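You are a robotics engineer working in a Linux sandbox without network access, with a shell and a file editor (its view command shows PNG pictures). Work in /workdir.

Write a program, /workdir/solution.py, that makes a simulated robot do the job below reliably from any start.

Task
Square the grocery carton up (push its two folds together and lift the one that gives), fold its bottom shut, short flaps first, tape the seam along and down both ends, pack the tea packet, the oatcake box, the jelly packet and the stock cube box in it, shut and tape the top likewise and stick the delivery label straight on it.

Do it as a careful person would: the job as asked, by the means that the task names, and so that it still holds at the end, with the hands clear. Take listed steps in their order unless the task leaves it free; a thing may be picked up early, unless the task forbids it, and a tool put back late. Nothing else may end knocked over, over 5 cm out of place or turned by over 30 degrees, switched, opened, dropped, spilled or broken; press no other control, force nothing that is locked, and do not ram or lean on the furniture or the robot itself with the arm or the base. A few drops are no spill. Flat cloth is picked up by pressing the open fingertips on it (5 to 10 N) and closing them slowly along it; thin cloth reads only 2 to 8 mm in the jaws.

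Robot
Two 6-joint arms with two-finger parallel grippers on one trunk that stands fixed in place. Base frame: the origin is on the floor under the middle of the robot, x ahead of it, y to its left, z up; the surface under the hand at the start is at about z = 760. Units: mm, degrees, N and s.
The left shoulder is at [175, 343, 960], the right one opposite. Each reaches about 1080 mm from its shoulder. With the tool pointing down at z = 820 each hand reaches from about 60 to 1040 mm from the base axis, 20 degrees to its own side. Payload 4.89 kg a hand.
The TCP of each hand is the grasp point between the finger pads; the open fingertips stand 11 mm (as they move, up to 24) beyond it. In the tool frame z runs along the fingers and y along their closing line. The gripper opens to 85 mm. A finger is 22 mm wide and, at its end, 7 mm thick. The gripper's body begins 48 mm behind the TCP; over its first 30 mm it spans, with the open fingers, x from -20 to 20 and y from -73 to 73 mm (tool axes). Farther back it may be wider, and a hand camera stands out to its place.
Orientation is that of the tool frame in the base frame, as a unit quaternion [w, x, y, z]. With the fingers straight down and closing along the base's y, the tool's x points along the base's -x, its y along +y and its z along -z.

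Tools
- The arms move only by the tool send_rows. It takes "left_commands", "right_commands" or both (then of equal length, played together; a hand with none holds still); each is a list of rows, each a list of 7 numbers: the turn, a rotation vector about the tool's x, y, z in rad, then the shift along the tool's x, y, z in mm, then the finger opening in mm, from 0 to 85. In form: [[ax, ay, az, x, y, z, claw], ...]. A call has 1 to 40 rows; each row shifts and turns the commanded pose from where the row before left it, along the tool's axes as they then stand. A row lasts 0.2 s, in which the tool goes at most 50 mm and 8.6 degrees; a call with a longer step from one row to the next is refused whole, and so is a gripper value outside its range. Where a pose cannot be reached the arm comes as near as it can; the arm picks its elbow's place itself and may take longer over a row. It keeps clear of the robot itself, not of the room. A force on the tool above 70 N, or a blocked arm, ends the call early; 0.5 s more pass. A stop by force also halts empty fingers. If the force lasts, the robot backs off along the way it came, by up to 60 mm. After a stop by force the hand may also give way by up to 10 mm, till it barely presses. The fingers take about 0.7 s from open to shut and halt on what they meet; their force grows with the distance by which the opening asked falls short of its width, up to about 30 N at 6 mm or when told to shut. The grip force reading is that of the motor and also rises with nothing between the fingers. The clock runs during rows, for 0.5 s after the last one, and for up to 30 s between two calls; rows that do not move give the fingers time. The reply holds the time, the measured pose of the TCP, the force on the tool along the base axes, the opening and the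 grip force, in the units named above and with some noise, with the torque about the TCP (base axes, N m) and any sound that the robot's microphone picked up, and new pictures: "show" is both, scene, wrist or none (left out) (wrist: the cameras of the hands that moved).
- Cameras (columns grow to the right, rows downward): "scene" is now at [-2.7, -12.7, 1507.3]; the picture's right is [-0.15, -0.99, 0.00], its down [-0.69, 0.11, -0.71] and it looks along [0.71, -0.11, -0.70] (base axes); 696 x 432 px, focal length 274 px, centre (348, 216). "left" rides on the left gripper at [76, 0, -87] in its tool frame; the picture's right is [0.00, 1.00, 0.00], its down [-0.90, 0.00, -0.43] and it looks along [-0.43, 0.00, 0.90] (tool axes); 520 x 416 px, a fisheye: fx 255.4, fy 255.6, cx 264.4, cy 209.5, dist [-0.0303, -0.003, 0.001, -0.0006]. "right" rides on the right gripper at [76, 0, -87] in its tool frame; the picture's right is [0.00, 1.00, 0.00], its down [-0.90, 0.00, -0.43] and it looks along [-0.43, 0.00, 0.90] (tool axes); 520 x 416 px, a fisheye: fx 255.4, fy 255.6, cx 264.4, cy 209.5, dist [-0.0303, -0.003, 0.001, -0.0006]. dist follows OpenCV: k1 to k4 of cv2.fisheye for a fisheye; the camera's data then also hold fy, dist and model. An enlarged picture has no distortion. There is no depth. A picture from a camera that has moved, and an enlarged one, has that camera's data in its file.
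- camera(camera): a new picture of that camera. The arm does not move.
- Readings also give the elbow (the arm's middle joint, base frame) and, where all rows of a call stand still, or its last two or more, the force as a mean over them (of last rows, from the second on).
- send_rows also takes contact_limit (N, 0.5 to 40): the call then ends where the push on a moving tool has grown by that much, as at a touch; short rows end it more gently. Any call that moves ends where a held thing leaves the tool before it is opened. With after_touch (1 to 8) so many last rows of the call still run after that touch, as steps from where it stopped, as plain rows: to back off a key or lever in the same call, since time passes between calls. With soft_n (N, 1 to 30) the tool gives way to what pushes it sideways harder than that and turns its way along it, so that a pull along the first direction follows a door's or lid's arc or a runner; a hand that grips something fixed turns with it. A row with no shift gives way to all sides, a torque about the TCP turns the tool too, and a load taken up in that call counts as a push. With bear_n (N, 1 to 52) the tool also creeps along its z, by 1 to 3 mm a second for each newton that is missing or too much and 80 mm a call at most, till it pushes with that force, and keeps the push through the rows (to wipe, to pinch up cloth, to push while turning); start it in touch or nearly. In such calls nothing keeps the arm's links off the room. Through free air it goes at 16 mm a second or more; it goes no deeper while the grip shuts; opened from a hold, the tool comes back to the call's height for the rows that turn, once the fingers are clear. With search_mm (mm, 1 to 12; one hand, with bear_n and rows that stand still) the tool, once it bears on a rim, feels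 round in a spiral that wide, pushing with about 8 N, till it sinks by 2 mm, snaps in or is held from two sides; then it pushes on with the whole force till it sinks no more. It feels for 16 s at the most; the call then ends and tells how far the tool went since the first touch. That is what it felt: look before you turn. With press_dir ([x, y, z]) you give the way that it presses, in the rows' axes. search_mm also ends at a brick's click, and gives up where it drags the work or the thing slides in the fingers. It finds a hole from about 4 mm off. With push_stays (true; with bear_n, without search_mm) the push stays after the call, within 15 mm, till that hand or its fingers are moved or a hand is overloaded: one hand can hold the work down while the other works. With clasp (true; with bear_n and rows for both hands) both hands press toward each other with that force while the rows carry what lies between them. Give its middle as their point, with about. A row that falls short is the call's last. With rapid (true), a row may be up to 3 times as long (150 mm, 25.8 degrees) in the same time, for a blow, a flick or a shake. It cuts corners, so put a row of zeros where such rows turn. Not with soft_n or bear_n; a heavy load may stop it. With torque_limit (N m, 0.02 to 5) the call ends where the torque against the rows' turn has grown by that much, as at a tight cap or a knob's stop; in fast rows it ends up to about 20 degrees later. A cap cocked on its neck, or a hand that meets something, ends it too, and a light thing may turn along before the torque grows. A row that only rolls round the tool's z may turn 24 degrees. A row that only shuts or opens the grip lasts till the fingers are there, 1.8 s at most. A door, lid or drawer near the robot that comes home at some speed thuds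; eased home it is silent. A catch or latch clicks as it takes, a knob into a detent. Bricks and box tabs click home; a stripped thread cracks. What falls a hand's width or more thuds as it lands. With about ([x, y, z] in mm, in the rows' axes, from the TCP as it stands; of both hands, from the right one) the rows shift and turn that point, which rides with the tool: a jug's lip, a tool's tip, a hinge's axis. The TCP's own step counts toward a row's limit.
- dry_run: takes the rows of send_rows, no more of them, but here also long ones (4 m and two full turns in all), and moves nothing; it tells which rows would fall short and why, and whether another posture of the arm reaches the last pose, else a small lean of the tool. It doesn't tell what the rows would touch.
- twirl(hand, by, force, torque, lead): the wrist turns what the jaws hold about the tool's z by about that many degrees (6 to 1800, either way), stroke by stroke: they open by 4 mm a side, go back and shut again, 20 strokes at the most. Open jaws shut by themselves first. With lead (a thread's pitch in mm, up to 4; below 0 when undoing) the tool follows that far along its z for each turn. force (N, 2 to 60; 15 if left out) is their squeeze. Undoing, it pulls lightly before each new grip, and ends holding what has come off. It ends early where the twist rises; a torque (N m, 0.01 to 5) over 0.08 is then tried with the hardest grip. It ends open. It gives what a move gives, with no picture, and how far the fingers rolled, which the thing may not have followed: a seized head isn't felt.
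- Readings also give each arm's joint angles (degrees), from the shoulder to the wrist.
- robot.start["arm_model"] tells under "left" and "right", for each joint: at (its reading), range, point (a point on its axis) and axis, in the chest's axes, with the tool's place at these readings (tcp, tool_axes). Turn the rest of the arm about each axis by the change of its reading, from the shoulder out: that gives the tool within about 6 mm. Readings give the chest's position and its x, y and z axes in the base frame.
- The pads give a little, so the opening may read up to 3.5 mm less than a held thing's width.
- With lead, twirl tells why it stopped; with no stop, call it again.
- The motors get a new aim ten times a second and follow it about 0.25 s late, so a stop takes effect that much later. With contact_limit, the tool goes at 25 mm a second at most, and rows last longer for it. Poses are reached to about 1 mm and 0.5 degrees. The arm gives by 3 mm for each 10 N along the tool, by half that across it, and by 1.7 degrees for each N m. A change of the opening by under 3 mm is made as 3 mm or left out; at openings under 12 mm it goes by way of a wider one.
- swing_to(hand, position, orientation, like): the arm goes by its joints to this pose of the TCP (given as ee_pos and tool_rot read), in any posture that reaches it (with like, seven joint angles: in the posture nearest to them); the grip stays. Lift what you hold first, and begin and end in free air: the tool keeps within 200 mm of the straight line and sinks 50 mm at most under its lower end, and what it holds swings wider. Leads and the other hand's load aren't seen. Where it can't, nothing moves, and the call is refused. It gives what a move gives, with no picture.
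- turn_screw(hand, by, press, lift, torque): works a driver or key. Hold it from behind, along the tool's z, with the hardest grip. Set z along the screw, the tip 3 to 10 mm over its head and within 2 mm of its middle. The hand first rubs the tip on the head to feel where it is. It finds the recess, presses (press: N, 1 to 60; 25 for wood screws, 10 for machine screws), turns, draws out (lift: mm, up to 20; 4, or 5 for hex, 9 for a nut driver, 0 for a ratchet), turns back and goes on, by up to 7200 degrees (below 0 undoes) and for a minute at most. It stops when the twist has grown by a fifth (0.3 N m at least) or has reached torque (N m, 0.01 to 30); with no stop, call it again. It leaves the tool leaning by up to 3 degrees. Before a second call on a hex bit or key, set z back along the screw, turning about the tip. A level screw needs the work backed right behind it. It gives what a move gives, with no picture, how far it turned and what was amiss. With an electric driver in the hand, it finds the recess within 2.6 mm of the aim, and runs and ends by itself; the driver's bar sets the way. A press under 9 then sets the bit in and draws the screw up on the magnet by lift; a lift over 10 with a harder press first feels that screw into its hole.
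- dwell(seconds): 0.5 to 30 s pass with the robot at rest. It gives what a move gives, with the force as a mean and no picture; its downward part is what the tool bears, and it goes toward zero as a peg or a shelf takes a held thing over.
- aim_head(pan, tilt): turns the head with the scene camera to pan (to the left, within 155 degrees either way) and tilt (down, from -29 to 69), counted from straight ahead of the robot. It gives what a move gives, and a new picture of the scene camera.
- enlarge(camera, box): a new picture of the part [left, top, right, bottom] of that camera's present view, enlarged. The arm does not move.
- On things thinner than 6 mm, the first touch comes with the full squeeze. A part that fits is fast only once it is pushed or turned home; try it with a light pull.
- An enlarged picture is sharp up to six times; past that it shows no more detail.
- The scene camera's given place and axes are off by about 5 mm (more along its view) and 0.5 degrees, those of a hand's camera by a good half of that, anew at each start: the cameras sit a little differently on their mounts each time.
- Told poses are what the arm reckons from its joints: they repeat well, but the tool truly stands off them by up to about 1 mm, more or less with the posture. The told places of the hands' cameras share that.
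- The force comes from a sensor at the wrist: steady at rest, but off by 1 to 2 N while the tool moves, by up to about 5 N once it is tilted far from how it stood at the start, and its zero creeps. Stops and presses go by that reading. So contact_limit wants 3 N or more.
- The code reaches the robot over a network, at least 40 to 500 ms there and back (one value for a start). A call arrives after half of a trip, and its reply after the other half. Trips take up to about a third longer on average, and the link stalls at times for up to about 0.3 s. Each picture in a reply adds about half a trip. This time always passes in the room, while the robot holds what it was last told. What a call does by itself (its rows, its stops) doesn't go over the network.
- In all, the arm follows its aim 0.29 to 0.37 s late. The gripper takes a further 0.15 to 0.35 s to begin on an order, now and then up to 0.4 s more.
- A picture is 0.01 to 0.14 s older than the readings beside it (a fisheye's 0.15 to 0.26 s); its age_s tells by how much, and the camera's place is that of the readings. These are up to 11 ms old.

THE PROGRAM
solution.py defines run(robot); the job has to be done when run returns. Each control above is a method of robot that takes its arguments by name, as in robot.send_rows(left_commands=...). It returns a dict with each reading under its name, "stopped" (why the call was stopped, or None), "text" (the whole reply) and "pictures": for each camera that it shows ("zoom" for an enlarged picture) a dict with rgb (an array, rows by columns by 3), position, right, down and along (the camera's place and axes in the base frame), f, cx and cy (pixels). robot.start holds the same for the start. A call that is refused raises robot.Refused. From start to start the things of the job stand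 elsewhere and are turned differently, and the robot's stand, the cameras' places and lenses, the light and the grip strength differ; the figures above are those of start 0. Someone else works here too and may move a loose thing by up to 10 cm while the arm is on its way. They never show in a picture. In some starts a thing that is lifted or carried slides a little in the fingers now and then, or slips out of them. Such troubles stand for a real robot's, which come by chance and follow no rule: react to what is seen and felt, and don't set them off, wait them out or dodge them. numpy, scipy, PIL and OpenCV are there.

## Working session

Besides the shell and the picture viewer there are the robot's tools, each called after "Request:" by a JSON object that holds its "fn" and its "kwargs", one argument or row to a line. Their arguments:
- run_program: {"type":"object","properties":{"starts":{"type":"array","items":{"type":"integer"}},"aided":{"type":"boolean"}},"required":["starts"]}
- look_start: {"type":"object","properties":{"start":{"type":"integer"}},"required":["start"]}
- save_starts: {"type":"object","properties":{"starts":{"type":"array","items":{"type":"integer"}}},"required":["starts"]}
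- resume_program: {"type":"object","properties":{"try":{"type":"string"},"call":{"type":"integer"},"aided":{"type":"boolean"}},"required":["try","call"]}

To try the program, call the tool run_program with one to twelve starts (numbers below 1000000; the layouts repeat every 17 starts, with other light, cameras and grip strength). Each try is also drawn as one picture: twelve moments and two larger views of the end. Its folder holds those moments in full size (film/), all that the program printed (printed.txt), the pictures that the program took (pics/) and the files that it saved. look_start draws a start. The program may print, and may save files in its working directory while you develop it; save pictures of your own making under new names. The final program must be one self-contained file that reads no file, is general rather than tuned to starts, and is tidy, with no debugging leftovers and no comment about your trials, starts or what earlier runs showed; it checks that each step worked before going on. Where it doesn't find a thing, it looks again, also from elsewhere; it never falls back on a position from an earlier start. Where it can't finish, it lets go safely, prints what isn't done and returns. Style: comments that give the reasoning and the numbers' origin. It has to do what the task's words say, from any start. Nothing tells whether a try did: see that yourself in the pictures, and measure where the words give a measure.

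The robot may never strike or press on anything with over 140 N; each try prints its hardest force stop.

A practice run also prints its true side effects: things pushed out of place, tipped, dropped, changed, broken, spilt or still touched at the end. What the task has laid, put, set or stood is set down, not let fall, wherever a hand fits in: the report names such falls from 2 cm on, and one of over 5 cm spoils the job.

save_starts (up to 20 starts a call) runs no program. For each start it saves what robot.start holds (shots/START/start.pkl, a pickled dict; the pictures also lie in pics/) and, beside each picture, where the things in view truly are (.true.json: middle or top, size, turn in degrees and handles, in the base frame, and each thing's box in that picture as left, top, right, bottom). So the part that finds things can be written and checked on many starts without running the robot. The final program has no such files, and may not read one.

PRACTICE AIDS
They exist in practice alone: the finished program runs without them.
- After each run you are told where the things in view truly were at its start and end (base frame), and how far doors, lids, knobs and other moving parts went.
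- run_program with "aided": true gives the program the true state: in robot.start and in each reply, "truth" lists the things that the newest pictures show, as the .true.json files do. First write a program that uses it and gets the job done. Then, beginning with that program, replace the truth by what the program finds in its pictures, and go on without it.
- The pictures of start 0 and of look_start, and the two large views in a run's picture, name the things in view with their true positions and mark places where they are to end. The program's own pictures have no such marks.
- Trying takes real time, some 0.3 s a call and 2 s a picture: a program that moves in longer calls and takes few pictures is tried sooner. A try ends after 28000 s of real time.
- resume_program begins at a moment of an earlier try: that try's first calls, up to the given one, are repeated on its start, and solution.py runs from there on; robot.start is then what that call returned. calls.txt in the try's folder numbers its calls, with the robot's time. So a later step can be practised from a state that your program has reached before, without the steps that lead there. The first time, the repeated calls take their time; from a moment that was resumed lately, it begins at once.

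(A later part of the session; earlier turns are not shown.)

View /tmp/m.png

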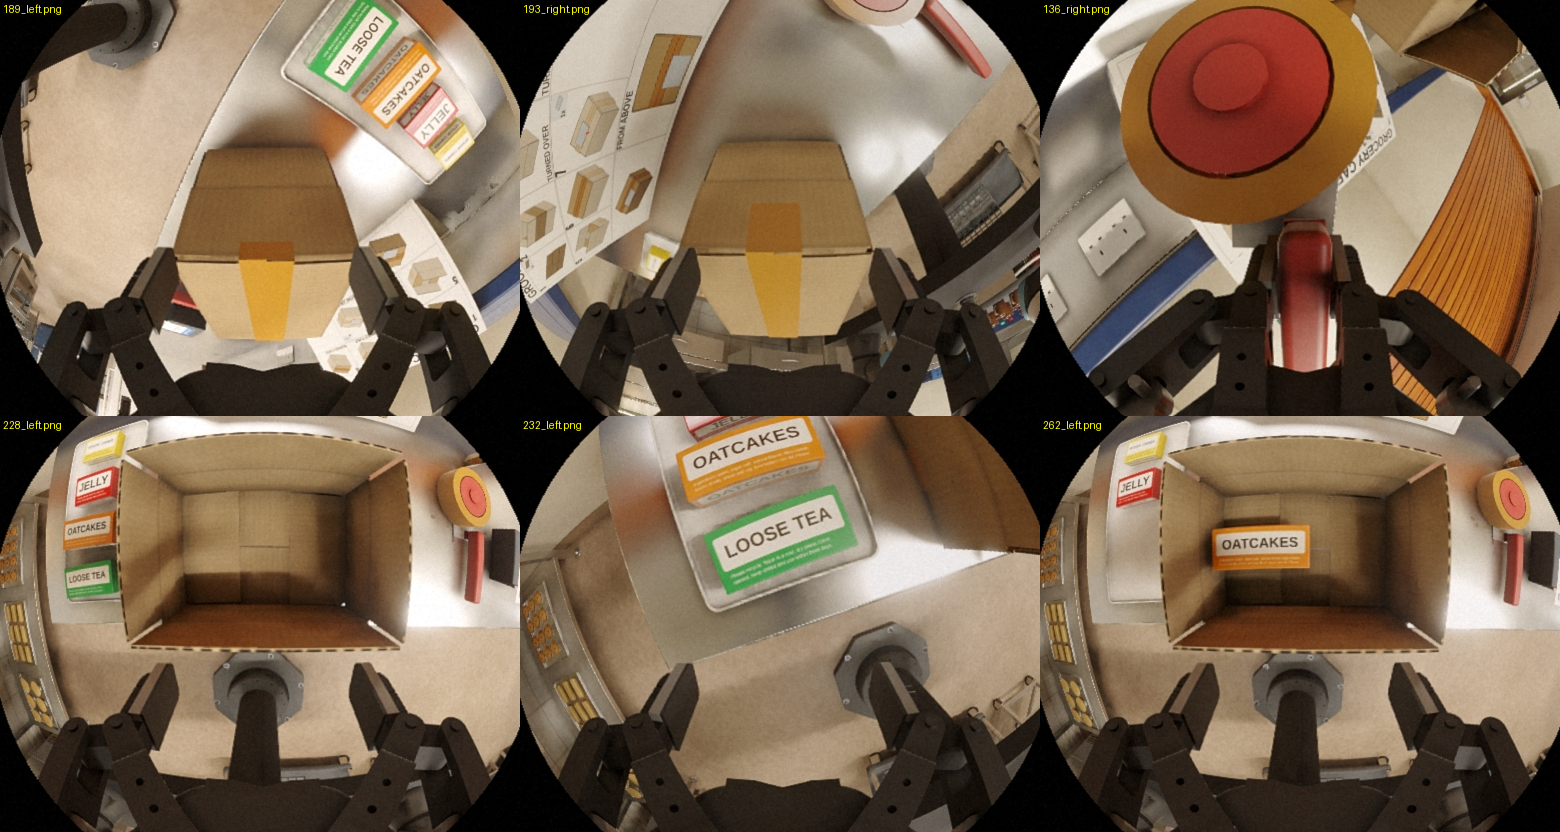

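```bash
cd /workdir; ls dev; wc -l dev/*.py
```

```text
clear.py
core.py
dbg.py
eyes0.py
fake.py
geo.py
job.py
lay.py
log.sh
mk.sh
mont.py
old
ortho.py
r0.py
res.sh
x1.py
   48 dev/clear.py
  284 dev/core.py
  112 dev/dbg.py
   43 dev/eyes0.py
  115 dev/fake.py
   21 dev/geo.py
  405 dev/job.py
   11 dev/lay.py
   12 dev/mont.py
   22 dev/ortho.py
    4 dev/r0.py
   21 dev/x1.py
 1098 total
```

```bash
cd /workdir/dev; cat core.py
```

```text
import math
import re

import cv2
import numpy as np
from scipy.optimize import least_squares
from scipy.spatial.transform import Rotation

HANDS = ("left", "right")
SIDE = {"left": -1.0, "right": 1.0}
UP = np.array([0.0, 0.0, 1.0])
TABLE = 760.0


class Trouble(Exception):
    """A step did not go as it should."""


class Slipped(Trouble):
    """What a hand was carrying has left it."""


# ---------------------------------------------------------------- geometry

def sin(degrees):
    return math.sin(math.radians(degrees))


def cos(degrees):
    return math.cos(math.radians(degrees))


def vec(*a):
    return np.array(a, float)


def unit(v):
    v = np.asarray(v, float)
    return v / np.linalg.norm(v)


def turn(axis, degrees):
    return Rotation.from_rotvec(unit(axis) * math.radians(degrees)).as_matrix()


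def turn_between(Ra, Rb):
    """The rotation vector, in Ra's axes, that takes Ra to Rb."""
    return Rotation.from_matrix(Ra.T @ Rb).as_rotvec()


def blend(a, b, t):
    """The pose that lies the fraction t of the way from pose a to pose b."""
    return a[0] + (b[0] - a[0]) * t, a[1] @ Rotation.from_rotvec(turn_between(a[1], b[1]) * t).as_matrix()


def shifted(pose, by):
    return (pose[0] + by, *pose[1:])


def frame(along, camera):
    """The tool orientation with the fingers along one direction and the camera as near to another side as can be."""
    z = unit(along)
    y = unit(np.cross(z, camera))
    return np.column_stack([np.cross(y, z), y, z])


def tip_reach(opening):
    """How far the fingertips stand beyond the TCP: 11 mm open, 24 mm shut, on the arc of the 57 mm finger links."""
    return 24.0 - 56.9 + math.sqrt(57.15 ** 2 - (opening / 2 - 5.2) ** 2)


class Spot:
    """A level frame on the table: u to the right, v away from the robot (at the heading), h up."""

    def __init__(self, x, y, heading):
        self.x, self.y, self.heading = float(x), float(y), float(heading)
        self.V = vec(cos(heading), sin(heading), 0)
        self.U = np.cross(self.V, UP)
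        self.axes = np.column_stack([self.U, self.V, UP])

    def at(self, u, v, h):
        return vec(self.x, self.y, TABLE) + self.axes @ vec(u, v, h)

    def local(self, point):
        return self.axes.T @ (point - self.at(0, 0, 0))

    def moved(self, u=0.0, v=0.0, by=0.0):
        return Spot(*self.at(u, v, 0)[:2], self.heading + by)

    def tip(self, point, along, camera, opening, corner=(0.0, 0.0)):
        """The pose that puts a point of the fingertips' end face (corner, in tool x and y) at a place of this frame."""
        R = self.axes @ frame(along, camera)
        return self.at(*point) - R @ vec(*corner, tip_reach(opening)), R, opening

    def __repr__(self):
        return "(%.1f, %.1f, %.1f deg)" % (self.x, self.y, self.heading)


# ---------------------------------------------------------------- arms

class Arm:
    """Forward and inverse kinematics from the model that the robot gives at the start."""

    def __init__(self, start, hand):
        model = start["arm_model"][hand]
        chest = np.array(start["chest position"], float)
        self.live = [i for i, a in enumerate(model["axis"]) if np.linalg.norm(a) > 0.5]
        self.at = np.array(model["at"], float)[self.live]
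        self.range = np.array(model["range"], float)[self.live]
        self.point = np.array(model["point"], float)[self.live] + chest
        self.axis = np.array([unit(model["axis"][i]) for i in self.live])
        self.tcp = np.array(model["tcp"], float) + chest
        self.tool = Rotation.from_matrix(np.array(model["tool_axes"], float).T).as_matrix()

    def forward(self, q):
        """The tool's place and orientation, and each joint's point and axis."""
        turns = Rotation.from_rotvec(self.axis * np.radians(q - self.at)[:, None]).as_matrix()
        R, t = np.eye(3), np.zeros(3)
        points, axes = [], []
        for p, a, Ri in zip(self.point, self.axis, turns):
            points.append(R @ p + t)
            axes.append(R @ a)
            t = t + R @ (p - Ri @ p)
            R = R @ Ri
        return R @ self.tcp + t, R @ self.tool, np.array(points), np.array(axes)

    def follow(self, pose, q):
        """The joint angles for a pose near to the posture q, or None; 300 mm weigh as much as one radian."""
        q = np.array(q, float)
        for _ in range(60):
            p, R, points, axes = self.forward(q)
            error = np.r_[(pose[0] - p) / 300, R @ turn_between(R, pose[1])]
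            if np.linalg.norm(error) < 1e-3:
                return q
            J = np.vstack([np.cross(axes, p - points).T / 300, axes.T])
            step = np.linalg.solve(J.T @ J + 1e-4 * np.eye(6), J.T @ error)
            q += np.degrees(step * min(1.0, 0.3 / np.abs(step).max()))
        return None

    def posture(self, pose):
        """The elbow-up joint angles for a pose, or None. The roll is left to the end, since only the last joint makes it."""
        q = vec(0, 30, 90, 120, 90, 0)
        p, R = self.forward(q)[:2]
        swung = Rotation.align_vectors([pose[1][:, 2]], [R[:, 2]])[0].as_matrix() @ R
        for t in np.linspace(0.2, 1, 5):
            q = self.follow(blend((p, R), (pose[0], swung), t), q)
            if q is None:
                return None
        q[5] += math.degrees(turn_between(swung, pose[1]) @ swung.T @ self.forward(q)[3][5])
        q[5] = (q[5] + 180) % 360 - 180
        return q


class Rig:
    """Moves the hands through poses (position, orientation[, opening]) given in the base frame."""

    def __init__(self, robot):
        self.robot = robot
        self.now = robot.start
        self.arm = {h: Arm(robot.start, h) for h in HANDS}
        self.aim = {h: self.pose(h) for h in HANDS}
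        self.opening = {h: min(85.0, self.width(h)) for h in HANDS}
        self.carries = {h: None for h in HANDS}
        self.heard = ""

    def pose(self, hand):
        w, x, y, z = self.now[hand + "_tool_rot"]
        return np.array(self.now[hand + "_ee_pos"], float), Rotation.from_quat([x, y, z, w]).as_matrix()

    def force(self, hand):
        return np.array(self.now[hand + "_ft_force"], float)

    def width(self, hand):
        return float(self.now[hand + "_width"])

    def settle(self, hands=HANDS):
        """Take the measured poses as the commanded ones: right in free air and after a stop."""
        for hand in hands:
            self.aim[hand] = self.pose(hand)

    def subdivide(self, paths, step, spin):
        """Each hand's poses row by row; the hands reach their n-th waypoints together."""
        last = {h: (*self.aim[h], self.opening[h]) for h in paths}
        rows = {h: [] for h in paths}
        for k in range(max(map(len, paths.values()))):
            goals = {h: (*path[min(k, len(path) - 1)], last[h][2])[:3] for h, path in paths.items()}
            count = max(max(np.linalg.norm(goals[h][0] - last[h][0]) / step,
                            math.degrees(np.linalg.norm(turn_between(last[h][1], goals[h][1]))) / spin) for h in paths)
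            count = max(1, math.ceil(count - 1e-6))
            for h in paths:
                rows[h] += [(*blend(last[h], goals[h], i / count), goals[h][2]) for i in range(1, count + 1)]
            last = goals
        return rows

    def send(self, poses, **options):
        commands = {}
        for hand, path in poses.items():
            commands[hand + "_commands"] = rows = []
            for p, R, opening in path:
                p0, R0 = self.aim[hand]
                rows.append([*turn_between(R0, R).tolist(), *(R0.T @ (p - p0)).tolist(), float(opening)])
                self.aim[hand], self.opening[hand] = (p, R), opening
        self.now = self.robot.send_rows(**commands, **options)
        self.heard += " ".join(re.findall(r"heard:.*", self.now["text"]))

    def move(self, left=(), right=(), step=45.0, spin=8.0, **options):
        """Play the hands' waypoints together. True if a touch ended the move (only with contact_limit)."""
        paths = {h: list(path) for h, path in zip(HANDS, (left, right)) if len(path)}
        while all(paths.values()):
            poses = self.subdivide(paths, step, spin)
            self.send({h: rows[:40] for h, rows in poses.items()}, **options)
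            stop, done = self.now["stopped"], 40
            if stop or "out of reach" in self.now["text"]:
                self.settle()
                if not stop:
                    raise Trouble("an arm could not reach where it had to go")
                let_go = re.search(r"row (\d+) \((left|right) hand\): the held thing left", stop)
                if not let_go:
                    if "contact_limit" in options:
                        return True
                    raise Trouble("an arm met something on its way")
                # The robot also reports this when two open fingers just lift off a surface.
                if self.carries[let_go[2]]:
                    raise Slipped("the %s slipped out of the fingers" % self.carries[let_go[2]])
                done = int(let_go[1]) - 1
            paths = {h: rows[done:] for h, rows in poses.items()}
        return False

    def route(self, hand, waypoints):
        """Straight lines through the waypoints, with the turns that the joints would make, so that none runs out."""
        arm, path = self.arm[hand], []
        last, q0 = self.aim[hand], np.array(self.now[hand + "_joint angles"], float)[arm.live]
        for goal in waypoints:
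            q1 = arm.posture(goal)
            if q1 is None:
                raise Trouble("a place is out of the %s arm's reach" % hand)
            for t in (0.25, 0.5, 0.75):
                path.append((last[0] + (goal[0] - last[0]) * t, arm.forward(q0 + (q1 - q0) * t)[1], *goal[2:]))
            path.append(goal)
            last, q0 = goal, q1
        return path

    def travel(self, left=(), right=(), **options):
        """A move through free air, which ends at rest."""
        ways = {h: way for h, way in zip(HANDS, (left, right)) if len(way)}
        self.settle(ways)
        return self.move(**{h: self.route(h, way) + [way[-1]] for h, way in ways.items()}, **options)

    def together(self, pairs, **options):
        left, right = zip(*pairs)
        return self.move(left=left, right=right, **options)

    def here(self, hand, by=(0, 0, 0), opening=None):
        """The hand's commanded pose, shifted."""
        return self.aim[hand][0] + by, self.aim[hand][1], self.opening[hand] if opening is None else opening

    def grip(self, **openings):
        """Set the fingers and wait for them: they start up to 0.75 s late."""
        self.move(**{h: [self.here(h, opening=o)] * 4 for h, o in openings.items()})

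    def touch(self, hand, by, limit=4.0, step=2.0):
        """Feel along a line. How far the hand went until it touched, or None."""
        start = self.pose(hand)[0]
        if self.move(**{hand: [self.here(hand, by)]}, step=step, contact_limit=limit):
            return float((self.pose(hand)[0] - start) @ unit(by))
        return None

    def bear(self, hand, direction, newtons, most=12.0):
        """Creep from free air along a direction until the hand pushes with that force; how far it went.

        Unlike a touch this stops nothing, so the other hand keeps its own push. Arm and fingers give by about 0.5 mm a newton.
        """
        self.move(**{hand: [self.here(hand)] * 3})
        free, went = self.force(hand), 0.0
        for _ in range(14):
            lack = newtons + (self.force(hand) - free) @ direction
            if abs(lack) < 0.2 * newtons:
                return went
            step = float(np.clip(lack * 0.5, -3, 3))
            went += step
            if went > most:
                break
            self.move(**{hand: [self.here(hand, direction * step)] * 4})
        raise Trouble("the %s hand found nothing to press on" % hand)
```

```bash
cd /workdir/dev; cat job.py
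```

```text
# ---------------------------------------------------------------- the job

LENGTH, WIDTH, WALL, FLAP, BOARD = 240.0, 170.0, 101.0, 86.0, 3.5
END, FLANK = LENGTH / 2 + BOARD, WIDTH / 2 + BOARD
MIDDLE = {"bottom": WALL / 2 + FLAP - 0.5, "top": WALL / 2 + BOARD / 2}
FINGER = 11.0
ROLLER = 12.5
GUN_GRIP = vec(-188, 33, 7)
GUN_HEIGHT = 29.0
GUN_TO_TOOL = frame((sin(20), 0, -cos(20)), (1, 0, 0))
GOODS = {"tea packet": (110, 52, 40), "oatcake box": (115, 50, 40), "jelly packet": (85, 54, 28), "stock cube box": (75, 48, 26)}
STACK = {"tea packet": -52.0, "oatcake box": -52.0, "jelly packet": 62.0, "stock cube box": 62.0}
BASE = Spot(0, 0, 0)


class Job(Eyes):
    def steps(self):
        return [("look round", self.survey),
                ("open the carton", self.open_tube),
                ("square the carton", self.overbend),
                ("stand it bottom up", self.stand_bottom_up),
                ("set it", lambda: (self.find_box("bottom", "open"), self.bring_to_work("bottom"))),
                ("fold the bottom flaps", lambda: self.fold_flaps("bottom")),
                ("tape the bottom", lambda: self.tape("bottom")),
                ("turn it upright", self.turn_upright),
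                *[("pack the " + name, lambda name=name: self.pack(name)) for name in GOODS],
                ("set it", lambda: (self.find_box("top", "open"), self.bring_to_work("top"))),
                ("fold the top flaps", lambda: self.fold_flaps("top")),
                ("tape the top", lambda: self.tape("top")),
                ("stick the label on", self.stick_label)]

    def home(self, hand):
        return BASE.tip((SIDE[hand] * 400, 560, 330), -UP, (0, -1, 0), 85)

    def rest(self, *hands):
        away = [h for h in hands if np.linalg.norm(self.aim[h][0] - self.home(h)[0]) > 10]
        if away:
            self.travel(**{h: [self.home(h)] for h in away})

    def survey(self):
        self.travel(**{h: [self.here(h, UP * max(0, 1090 - self.aim[h][0][2])), self.home(h)] for h in HANDS})
        self.find_goods()
        self.find_flat()
        middle = self.carton.at(WIDTH / 2, 0, 0)
        self.work = Spot(min(middle[0] - 45, 748), middle[1] * 0.4 - 10, 28)
        self.near = Spot(self.work.x - 25, self.work.y + 5, 0)

    # ------------------------------------------------------------ squaring

    def open_tube(self):
        row = np.mean([self.carton.local(s.at(0, 0, 0))[0] for s in self.goods.values()])
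        lack = row + 85 + 42 + LENGTH / 2
        if lack > 2:
            self.slide_flat(lack)
            self.find_flat()
        c = self.carton

        def stop(u, h=0.0, lean=7.0):
            return c.tip((u - 2 * FINGER * cos(lean), -27, h), (sin(lean), 0, -cos(lean)), (-1, 0, 0), 30, (FINGER, 0))

        def push(u, h=0.0):
            return c.tip((u, -27, h + 2 * FINGER * sin(25)), (-sin(25), 0, -cos(25)), (-1, 0, 0), 30, (FINGER, 0))

        left, right = -LENGTH / 2 - 6, LENGTH / 2 + WIDTH + 8
        self.travel(left=[stop(left, 200), stop(left, 30)], right=[push(right, 200), push(right, 30)])
        self.settle()
        self.move(left=[stop(left, 18)] * 2, right=[push(right, 18)] * 2)
        for hand in HANDS:
            went = self.touch(hand, -UP * 22, 3)
            if went is None or went < 15.5:
                raise Trouble("a finger did not reach the table beside the carton's fold")
        if self.touch("right", -c.U * 30, 5) is None:
            raise Trouble("the fingers did not find the carton's folds")
        left_at, right_at = self.aim["left"][0] - stop(0)[0], self.aim["right"][0] - push(0)[0]

        def folds(angle):
            shift = min(90.0, WIDTH * (1 - cos(angle)))
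            squeeze = np.interp(angle, [12, 30], [9.5, 2])
            lean = np.interp(angle, [20, 50, 95], [7, 12, 30])
            rise = WIDTH * (sin(angle) - sin(2)) + np.interp(angle, [2, 10], [0, 3])
            return (shifted(stop(shift, 0, lean), left_at),
                    shifted(push(shift - squeeze - WIDTH * (1 - cos(angle)), rise), right_at))

        self.together([folds(2)] * 3)
        for angles in (np.arange(3, 21), np.arange(24, 101, 4)):
            if self.together([folds(a) for a in angles], step=10, contact_limit=20):
                raise Trouble("the carton did not give")
        arc = [self.here("right", WIDTH * (c.U * (cos(a) - cos(100)) + UP * (sin(a) - sin(100)))) for a in range(96, 47, -4)]
        self.move(right=arc, step=12)
        self.move(right=[self.here("right", c.U * 35 - UP * 10)], step=4)
        self.move(left=[self.here("left", -c.U * 10), self.here("left", -c.U * 20 + UP * 200)], right=[self.here("right", c.U * 10), self.here("right", c.U * 10 + UP * 120)])
        self.carton, self.skew = c.moved(u=90 - 6), 35.0

    def slide_flat(self, by):
        c = self.carton
        poses = [c.tip((u, 0, 30), -UP, (0, -1, 0), 60) for u in (-70, 230)]
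        self.travel(left=[shifted(poses[0], UP * 150), poses[0]], right=[shifted(poses[1], UP * 150), poses[1]])
        for hand in HANDS:
            if self.touch(hand, -UP * 30, 4, 3) is None:
                raise Trouble("the flat carton is not under the fingers")
        press = -UP * 3
        self.together([[self.here(h, d) for h in HANDS] for d in [press] * 2 + [press + c.U * (by + 1)] * 3 + [c.U * by + UP * 10]], step=6)
        self.together([[self.here(h, UP * 150) for h in HANDS]])
        self.carton = c.moved(u=by)

    def overbend(self):
        self.find_lying()
        c = self.carton

        def pin(v, h):
            return c.tip((20, v, h), (0, sin(50), -cos(50)), (0, -1, 0), 50, (FINGER, 0))

        def wall(angle, gap=0.0):
            if angle < 90:
                u, h = WIDTH * cos(angle) + BOARD * sin(angle), WIDTH * sin(angle) - 20
            else:
                u, h = 150 * cos(angle) + BOARD * sin(angle), 150 * sin(angle) - BOARD * cos(angle)
            return c.tip((LENGTH / 2 + u + gap, 0, BOARD + h), -UP, (-1, 0, 0), 50, (FINGER, 0))

        end = -WALL / 2 - FLAP
        self.travel(left=[pin(end - 65, 150), pin(end - 30, 12)], right=[shifted(wall(self.skew, 25), UP * 150), wall(self.skew, 25)])
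        self.move(left=[pin(end + 9, 12)] * 2)
        if self.touch("left", -UP * 15) is None:
            raise Trouble("the fingers did not find the flap to hold the carton by")
        self.move(left=[self.here("left", -UP * 5)] * 2)
        self.move(right=[wall(a) for a in np.linspace(self.skew, 126, 18)], step=12)
        self.move(right=[wall(a) for a in (130, 134, 138, 140, 140, 140)], step=4)
        self.move(right=[wall(a) for a in np.linspace(130, 56, 16)], step=12)
        self.move(left=[self.here("left", UP * 25), self.here("left", UP * 40 - c.V * 80), self.here("left", UP * 250 - c.V * 80)],
                  right=[self.here("right", c.U * 20), self.here("right", c.U * 40 + UP * 80), self.here("right", c.U * 40 + UP * 160)])
        self.skew = 82.0

    # ------------------------------------------------------------ turning it over

    def carry(self, hold, start, goal, tip):
        """Lift the carton, tip its near side up by `tip` degrees on the way to the goal, and lower it till it stands."""
        (a, low_a), (b, low_b) = start, goal

        def between(t, clear):
            spot = Spot(a.x + (b.x - a.x) * t, a.y + (b.y - a.y) * t, a.heading + (b.heading - a.heading) * t)
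            corner = low_a * cos(tip * t) + low_b * sin(tip * t)
            return hold(spot.at(0, 0, corner + clear), spot.axes @ turn((1, 0, 0), -tip * t))

        clear = 22 if tip else 12
        self.together([between(0, clear)], step=6)
        self.together([between(t, clear) for t in np.linspace(0, 1, 19 if tip else 9)[1:]] + [between(1, 10)] * 3, step=15)
        if not self.together([between(1, -8)], step=2, contact_limit=4):
            raise Trouble("the carton did not come to stand on the table")
        self.carton = b

    def stand_bottom_up(self):
        self.find_lying()
        c, skew = self.carton, self.skew

        def pinch(middle, axes, skew=90.0, back=0.0, opening=0.0):
            along, out = vec(cos(skew), 0, sin(skew)), vec(sin(skew), 0, -cos(skew))
            R = axes @ frame(vec(0, cos(11), 0) - along * sin(11), -along)
            return [(middle + axes @ (SIDE[h] * (vec(LENGTH / 2, 0, 0) + out * BOARD / 2) + along * 22 - vec(0, 122 + back, 0)), R, opening)
                    for h in HANDS]

        middle = c.at(WIDTH / 2 * cos(skew), 0, BOARD + WIDTH / 2 * sin(skew))
        before = pinch(middle, c.axes, skew, 50, 44)
        above = [(p + UP * 150, turn(c.U, -35) @ R, o) for p, R, o in before]
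        self.travel(left=[above[0], before[0]], right=[above[1], before[1]])
        self.settle()
        if self.together([pinch(middle, c.axes, skew, 0, 44)], step=5, contact_limit=8):
            raise Trouble("a finger met the edge of a flap")
        self.grip(left=0, right=0)
        if not all(1.5 < self.width(h) < 6 for h in HANDS):
            raise Trouble("a short flap is not between the fingers")
        self.carries = dict.fromkeys(HANDS, "carton")
        self.together([pinch(middle + UP * 12, c.axes, skew), pinch(middle + UP * 22, c.axes)], step=5)
        self.carry(pinch, (Spot(*middle[:2], c.heading), FLANK), (self.near, MIDDLE["bottom"]), 90)
        self.carries = dict.fromkeys(HANDS)
        self.grip(left=40, right=40)
        self.together([[self.here(h, UP * 55) for h in HANDS]])
        self.rest(*HANDS)

    def clasp_and_carry(self, start, goal, tip):
        c, height = start
        slant = 78 if tip else 15

        def clasp(middle, axes, reach):
            poses = []
            for hand in HANDS:
                out = vec(SIDE[hand], 0, 0)
                R = axes @ frame(vec(0, sin(slant), -cos(slant)) * cos(30) - out * sin(30), out)
                poses.append((middle + axes @ out * reach - R @ vec(-FINGER, 0, tip_reach(70)), R, 70))
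            return poses

        def over(poses, c):
            return [(c.at(SIDE[h] * (END + 70), -50, 290), c.axes @ frame((-SIDE[h] * 0.4, 0.4, -1), (SIDE[h], 0, 0)), 70) for h in HANDS]

        middle = c.at(0, 0, height)
        beside = clasp(middle, c.axes, END + 15)
        apart = [shifted(pose, SIDE[h] * c.U * 30 + UP * 70) for h, pose in zip(HANDS, beside)]
        above = over(beside, c)
        self.travel(left=[above[0], apart[0], beside[0]], right=[above[1], apart[1], beside[1]])
        self.settle()
        if not self.together([clasp(middle, c.axes, END - 8)], step=2, contact_limit=4):
            raise Trouble("the carton is not between the hands")
        closed = (self.aim["right"][0] - beside[1][0] - self.aim["left"][0] + beside[0][0]) @ c.U
        reach = END + 15 + closed / 2 - 2.5
        self.together([clasp(middle, c.axes, reach)] * 3, step=2)
        self.carry(lambda at, axes: clasp(at, axes, reach), start, goal, tip)
        c = self.carton
        self.together([[self.here(h, SIDE[h] * c.U * 15) for h in HANDS]] * 2, step=5)
        self.together([[self.here(h, SIDE[h] * c.U * 25 + UP * 60) for h in HANDS], over(None, c)])

    def bring_to_work(self, end):
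        self.clasp_and_carry((self.carton, MIDDLE[end]), (self.work, MIDDLE[end]), 0)

    def turn_upright(self):
        self.find_box("bottom", "shut")
        self.clasp_and_carry((self.carton, MIDDLE["bottom"]), (self.near, MIDDLE["bottom"]), 0)
        self.clasp_and_carry((self.near, MIDDLE["bottom"]), (self.near, FLANK), 90)
        self.clasp_and_carry((self.near, FLANK), (self.near, MIDDLE["top"]), 90)

    # ------------------------------------------------------------ folding

    def fold_flaps(self, end):
        self.find_box(end, "open")
        c, rim = self.carton, MIDDLE[end] + WALL / 2

        def against(out, aside, angle, far, along, camera, opening=0.0, gap=0.0):
            """A fingertip on the outer face of the flap on the side `out`, `far` from its crease."""
            out, R = vec(*out, 0), frame(along, camera)
            crease = out * (vec(END, FLANK, 0) - BOARD / 2) + np.abs(np.cross(out, UP)) * aside + UP * (rim - BOARD * abs(out[0]))
            up, normal = UP * cos(angle) - out * sin(angle), out * cos(angle) + UP * sin(angle)
            half = BOARD if opening else 2 * BOARD
            clear = BOARD / 2 + gap + FINGER * abs(normal @ R[:, 0]) + half * abs(normal @ R[:, 1])
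            finger = (opening / 2 + BOARD) * np.sign(out @ R[:, 1]) if opening else 0.0
            return c.tip(crease + up * far + normal * clear, along, camera, opening, (0, finger))

        def crease(angle, gap=0.0):
            return [against((s, 0), 0, angle, 66, (-s * sin(20), 0, -cos(20)), (s, 0, 0), 60, gap) for s in (-1, 1)]

        def shorts(angle, gap=0.0):
            lead = np.interp(angle, [35, 65], [35, 95])
            return (against((-1, 0), 40, lead, 58, (sin(30), 0, -cos(30)), (0, 1, 0), gap=gap),
                    against((1, 0), -48, angle, np.interp(angle, [60, 90], [68, 75.75]), (0, -sin(10), -cos(10)), (0, -1, 0), 85, gap))

        def pinch(angle, back=0.0, opening=0.0):
            up = vec(0, -sin(angle), cos(angle))
            R = c.axes @ frame(vec(cos(25), 0, 0) - up * sin(25), -up)
            return c.at(*(vec(-106 - back, FLANK - BOARD / 2, rim) + up * 62)), R, opening

        def long(hand, angle, gap=0.0):
            side = SIDE[hand]
            return against((0, -side), side * 55, angle, np.interp(angle, [0, 60], [74, 58]), (-side * sin(30), 0, -cos(30)), (0, -1, 0), gap=gap)

        left, right = crease(0, 15)
        self.travel(left=[shifted(left, UP * 60), left], right=[shifted(right, UP * 60), right])
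        self.settle()
        deepest = 98
        if self.together([crease(a) for a in [*np.linspace(0, deepest, 26), deepest]], step=6, contact_limit=16):
            raise Trouble("the short flaps jammed")
        self.together([crease(a) for a in np.linspace(deepest, 35, 9)], step=12)
        self.together([[self.here(h, UP * 75 + SIDE[h] * c.U * 15) for h in HANDS]])
        left, right = shorts(35)
        self.travel(left=[shifted(left, UP * 60), left], right=[shifted(right, UP * 60), right])
        self.settle()
        if self.together([shorts(a) for a in np.linspace(35, 92, 20)], step=5, contact_limit=16):
            raise Trouble("the short flaps jammed")
        self.move(left=[self.here("left", UP * 20), self.here("left", UP * 115 - c.U * 50)], step=20)
        self.travel(left=[shifted(pinch(0, 60, 36), UP * 30), pinch(0, 60, 36)])
        self.move(left=[pinch(0, 0, 36)], step=10)
        self.grip(left=0)
        if not 1.5 < self.width("left") < 6:
            raise Trouble("the long flap is not between the fingers")
        self.move(left=[pinch(a) for a in range(0, 57, 4)])
        self.move(right=[self.here("right", UP * 20), self.here("right", UP * 120 + c.U * 20)], step=20)

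        def press_down(hand, since):
            outside = long(hand, since, 15)
            self.travel(**{hand: [shifted(outside, UP * 50), outside]})
            if self.move(**{hand: [long(hand, a) for a in np.linspace(since, 97, 17)]}, step=5, contact_limit=18):
                raise Trouble("a long flap jammed")

        press_down("right", 0)
        self.move(left=[pinch(a) for a in range(56, 24, -4)])
        self.grip(left=30)
        self.move(left=[pinch(27, 60, 30), shifted(pinch(27, 60, 30), UP * 70)], step=20)
        press_down("left", 24)
        self.together([[long(h, a) for h in HANDS] for a in np.arange(90, 29, -10)], step=12)
        self.together([[self.here(h, UP * 60 + SIDE[h] * c.U * 80) for h in HANDS]])

    # ------------------------------------------------------------ taping

    def gun_pose(self, place, axes):
        offset, tilt = self.gun_in_hand
        R = axes @ tilt.T
        return place - R @ offset, R, 0.0

    def take_gun(self):
        self.find_gun()
        gun = self.gun
        axes = np.column_stack([gun.V, -gun.U, UP])
        place, R = gun.at(0, 0, GUN_HEIGHT) + axes @ GUN_GRIP, axes @ GUN_TO_TOOL
        R = turn(UP, max(0.0, self.arm["right"].posture((place, R))[5] % 360 - 171)) @ R
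        self.travel(right=[(place + UP * 200, R, 44), (place + UP * 45, R, 44)])
        self.settle(["right"])
        if self.move(right=[(place, R, 44)], step=5, contact_limit=8):
            raise Trouble("the fingers met the tape gun")
        self.grip(right=0)
        if not 17 < self.width("right") < 26:
            raise Trouble("the tape gun's handle is not between the fingers")
        self.carries["right"] = "tape gun"
        self.gun_in_hand = -GUN_TO_TOOL.T @ GUN_GRIP, GUN_TO_TOOL.T
        axes = R @ GUN_TO_TOOL.T
        self.gun_rest = place - axes @ GUN_GRIP, axes
        self.move(right=[self.here("right", UP * 30)], step=6)
        self.move(right=[self.here("right", UP * 270)], step=25)

    def return_gun(self):
        place, axes = self.gun_rest
        self.travel(right=[self.gun_pose(place + UP * 300, axes)])
        self.measure_gun()
        self.travel(right=[self.gun_pose(place + UP * 20, axes)], step=25)
        if self.touch("right", -UP * 30, 7) is None:
            raise Trouble("the tape gun did not come to lie on the table")
        self.carries["right"] = None
        self.grip(right=44)
        self.move(right=[self.here("right", UP * 250)])

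    def tape(self, end):
        self.find_box(end, "ajar")
        c, top = self.carton, MIDDLE[end] + WALL / 2 + BOARD / 2
        self.rest("left")
        self.take_gun()

        def gun(u, h, tilt):
            nose = c.U * sin(tilt) - UP * cos(tilt)
            return self.gun_pose(c.at(u, 0, h), np.column_stack([nose, np.cross(nose, c.V), -c.V]))

        def hold(h):
            return c.tip((-85, 0, h), (sin(25), 0, -cos(25)), (-1, 0, 0), 66, (FINGER, 0))

        wall, low, first = END + ROLLER, top - 56, -40
        self.travel(right=[gun(wall + 40, top + 90, first), gun(wall + 12, low, first)], step=30)
        self.measure_gun()
        self.travel(left=[hold(top + 110), hold(top + 65)])
        self.move(left=[hold(top - 9)] * 2, step=6)
        self.move(right=[gun(wall + 5, low, first)], step=4)
        self.heard = ""
        right = wall + 5 - self.bear("right", -c.U, 5.5)
        self.move(right=[gun(right, top - 3, first)] * 2, step=4)
        corner = [(ROLLER + np.interp(a, [0, 30], [0, 4]), a) for a in range(0, 91, 10)]
        self.move(right=[gun(right - ROLLER + r * cos(a), top + r * sin(a), first * (1 - a / 90)) for r, a in corner], step=4)
        self.move(right=[gun(114, top + ROLLER + 3, 0)], step=4)
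        deck = top + ROLLER + 3 - self.bear("right", -UP, 8)
        self.move(right=[gun(10, deck, 0)], step=6)
        self.move(left=[self.here("left", UP * 30), self.here("left", UP * 60 - c.U * 60)], step=15)
        aside = c.tip((-85, 68, top + 25), (0.8, -0.9, -1), UP, 0)
        wait = shifted(aside, c.V * 40 + UP * 60 - c.U * 120)
        self.travel(left=[shifted(self.home("left"), UP * 60)])
        self.move(right=[gun(-114, deck, 0)], step=6)
        self.move(right=[gun(-114, deck, t) for t in range(0, 53, 4)])
        self.travel(left=[wait, aside])
        self.move(left=[self.here("left", -UP * 23)] * 2, step=5)
        corner = [(ROLLER + 4, a) for a in range(10, 91, 10)]
        self.move(right=[gun(-END - r * sin(a), top + r * cos(a), 52 + a / 5) for r, a in corner] + [gun(-wall - 4, top - 6, 70)], step=4)
        left = -wall - 4 + self.bear("right", c.U, 6.5, 16)
        self.move(right=[gun(left, low, 70)] * 2, step=4)
        self.move(right=[gun(-wall - 20, low, 70), gun(-wall - 115, low + 10, 70)], step=10)
        self.move(left=[self.here("left", UP * 25)], right=[gun(-wall - 40, low + 10, 70)], step=10)
        self.travel(left=[wait, shifted(self.home("left"), UP * 60)])
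        self.travel(right=[gun(-wall - 40, top + 60, 40), gun(0, top + 60, 0), gun(wall + 40, top + 90, first)])
        self.return_gun()

    # ------------------------------------------------------------ packing

    def pack(self, name):
        self.find_box("top", "open")
        self.rest("left")
        c, (_, wide, high), u = self.carton, GOODS[name], STACK[name]
        inward = -np.sign(u)
        self.find_good(name)
        good = self.goods[name]
        depth, offset = 19.0, 12.0 * inward
        above = good.tip((offset, 0, 4 + high + 25), -UP, (inward, 0, 0), wide + 18)
        self.travel(left=[shifted(above, UP * 25 - good.V * 25), above])
        if self.touch("left", -UP * (25 + depth), 8, 5) is not None:
            raise Trouble("the fingers met the " + name)
        self.grip(left=wide - 4)
        self.carries["left"] = name
        self.move(left=[self.here("left", UP * 15), self.here("left", UP * 45 - good.V * 10)], step=10)
        floor = 2 * BOARD + sum(GOODS[n][2] for n in self.packed if STACK[n] == u)
        over = c.tip((u + offset, 0, MIDDLE["top"] + WALL / 2 + FLAP + 18 + high - depth), -UP, (inward, 0, 0), wide - 4)
        risen = vec(min(good.x, self.work.x), good.y, over[0][2]), above[1]
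        self.travel(left=[risen, over], step=30)
        down = over[0][2] - tip_reach(wide) - (TABLE + floor + high - depth)
        went = self.touch("left", -UP * (down + 8), 4, 5)
        if went is None or went < down - 8:
            raise Trouble("the %s did not go down into the carton" % name)
        self.carries["left"] = None
        self.grip(left=wide + 12)
        self.move(left=[(over[0], over[1])], step=25)
        self.packed.append(name)
        self.rest("left")

    def stick_label(self):
        pass
```

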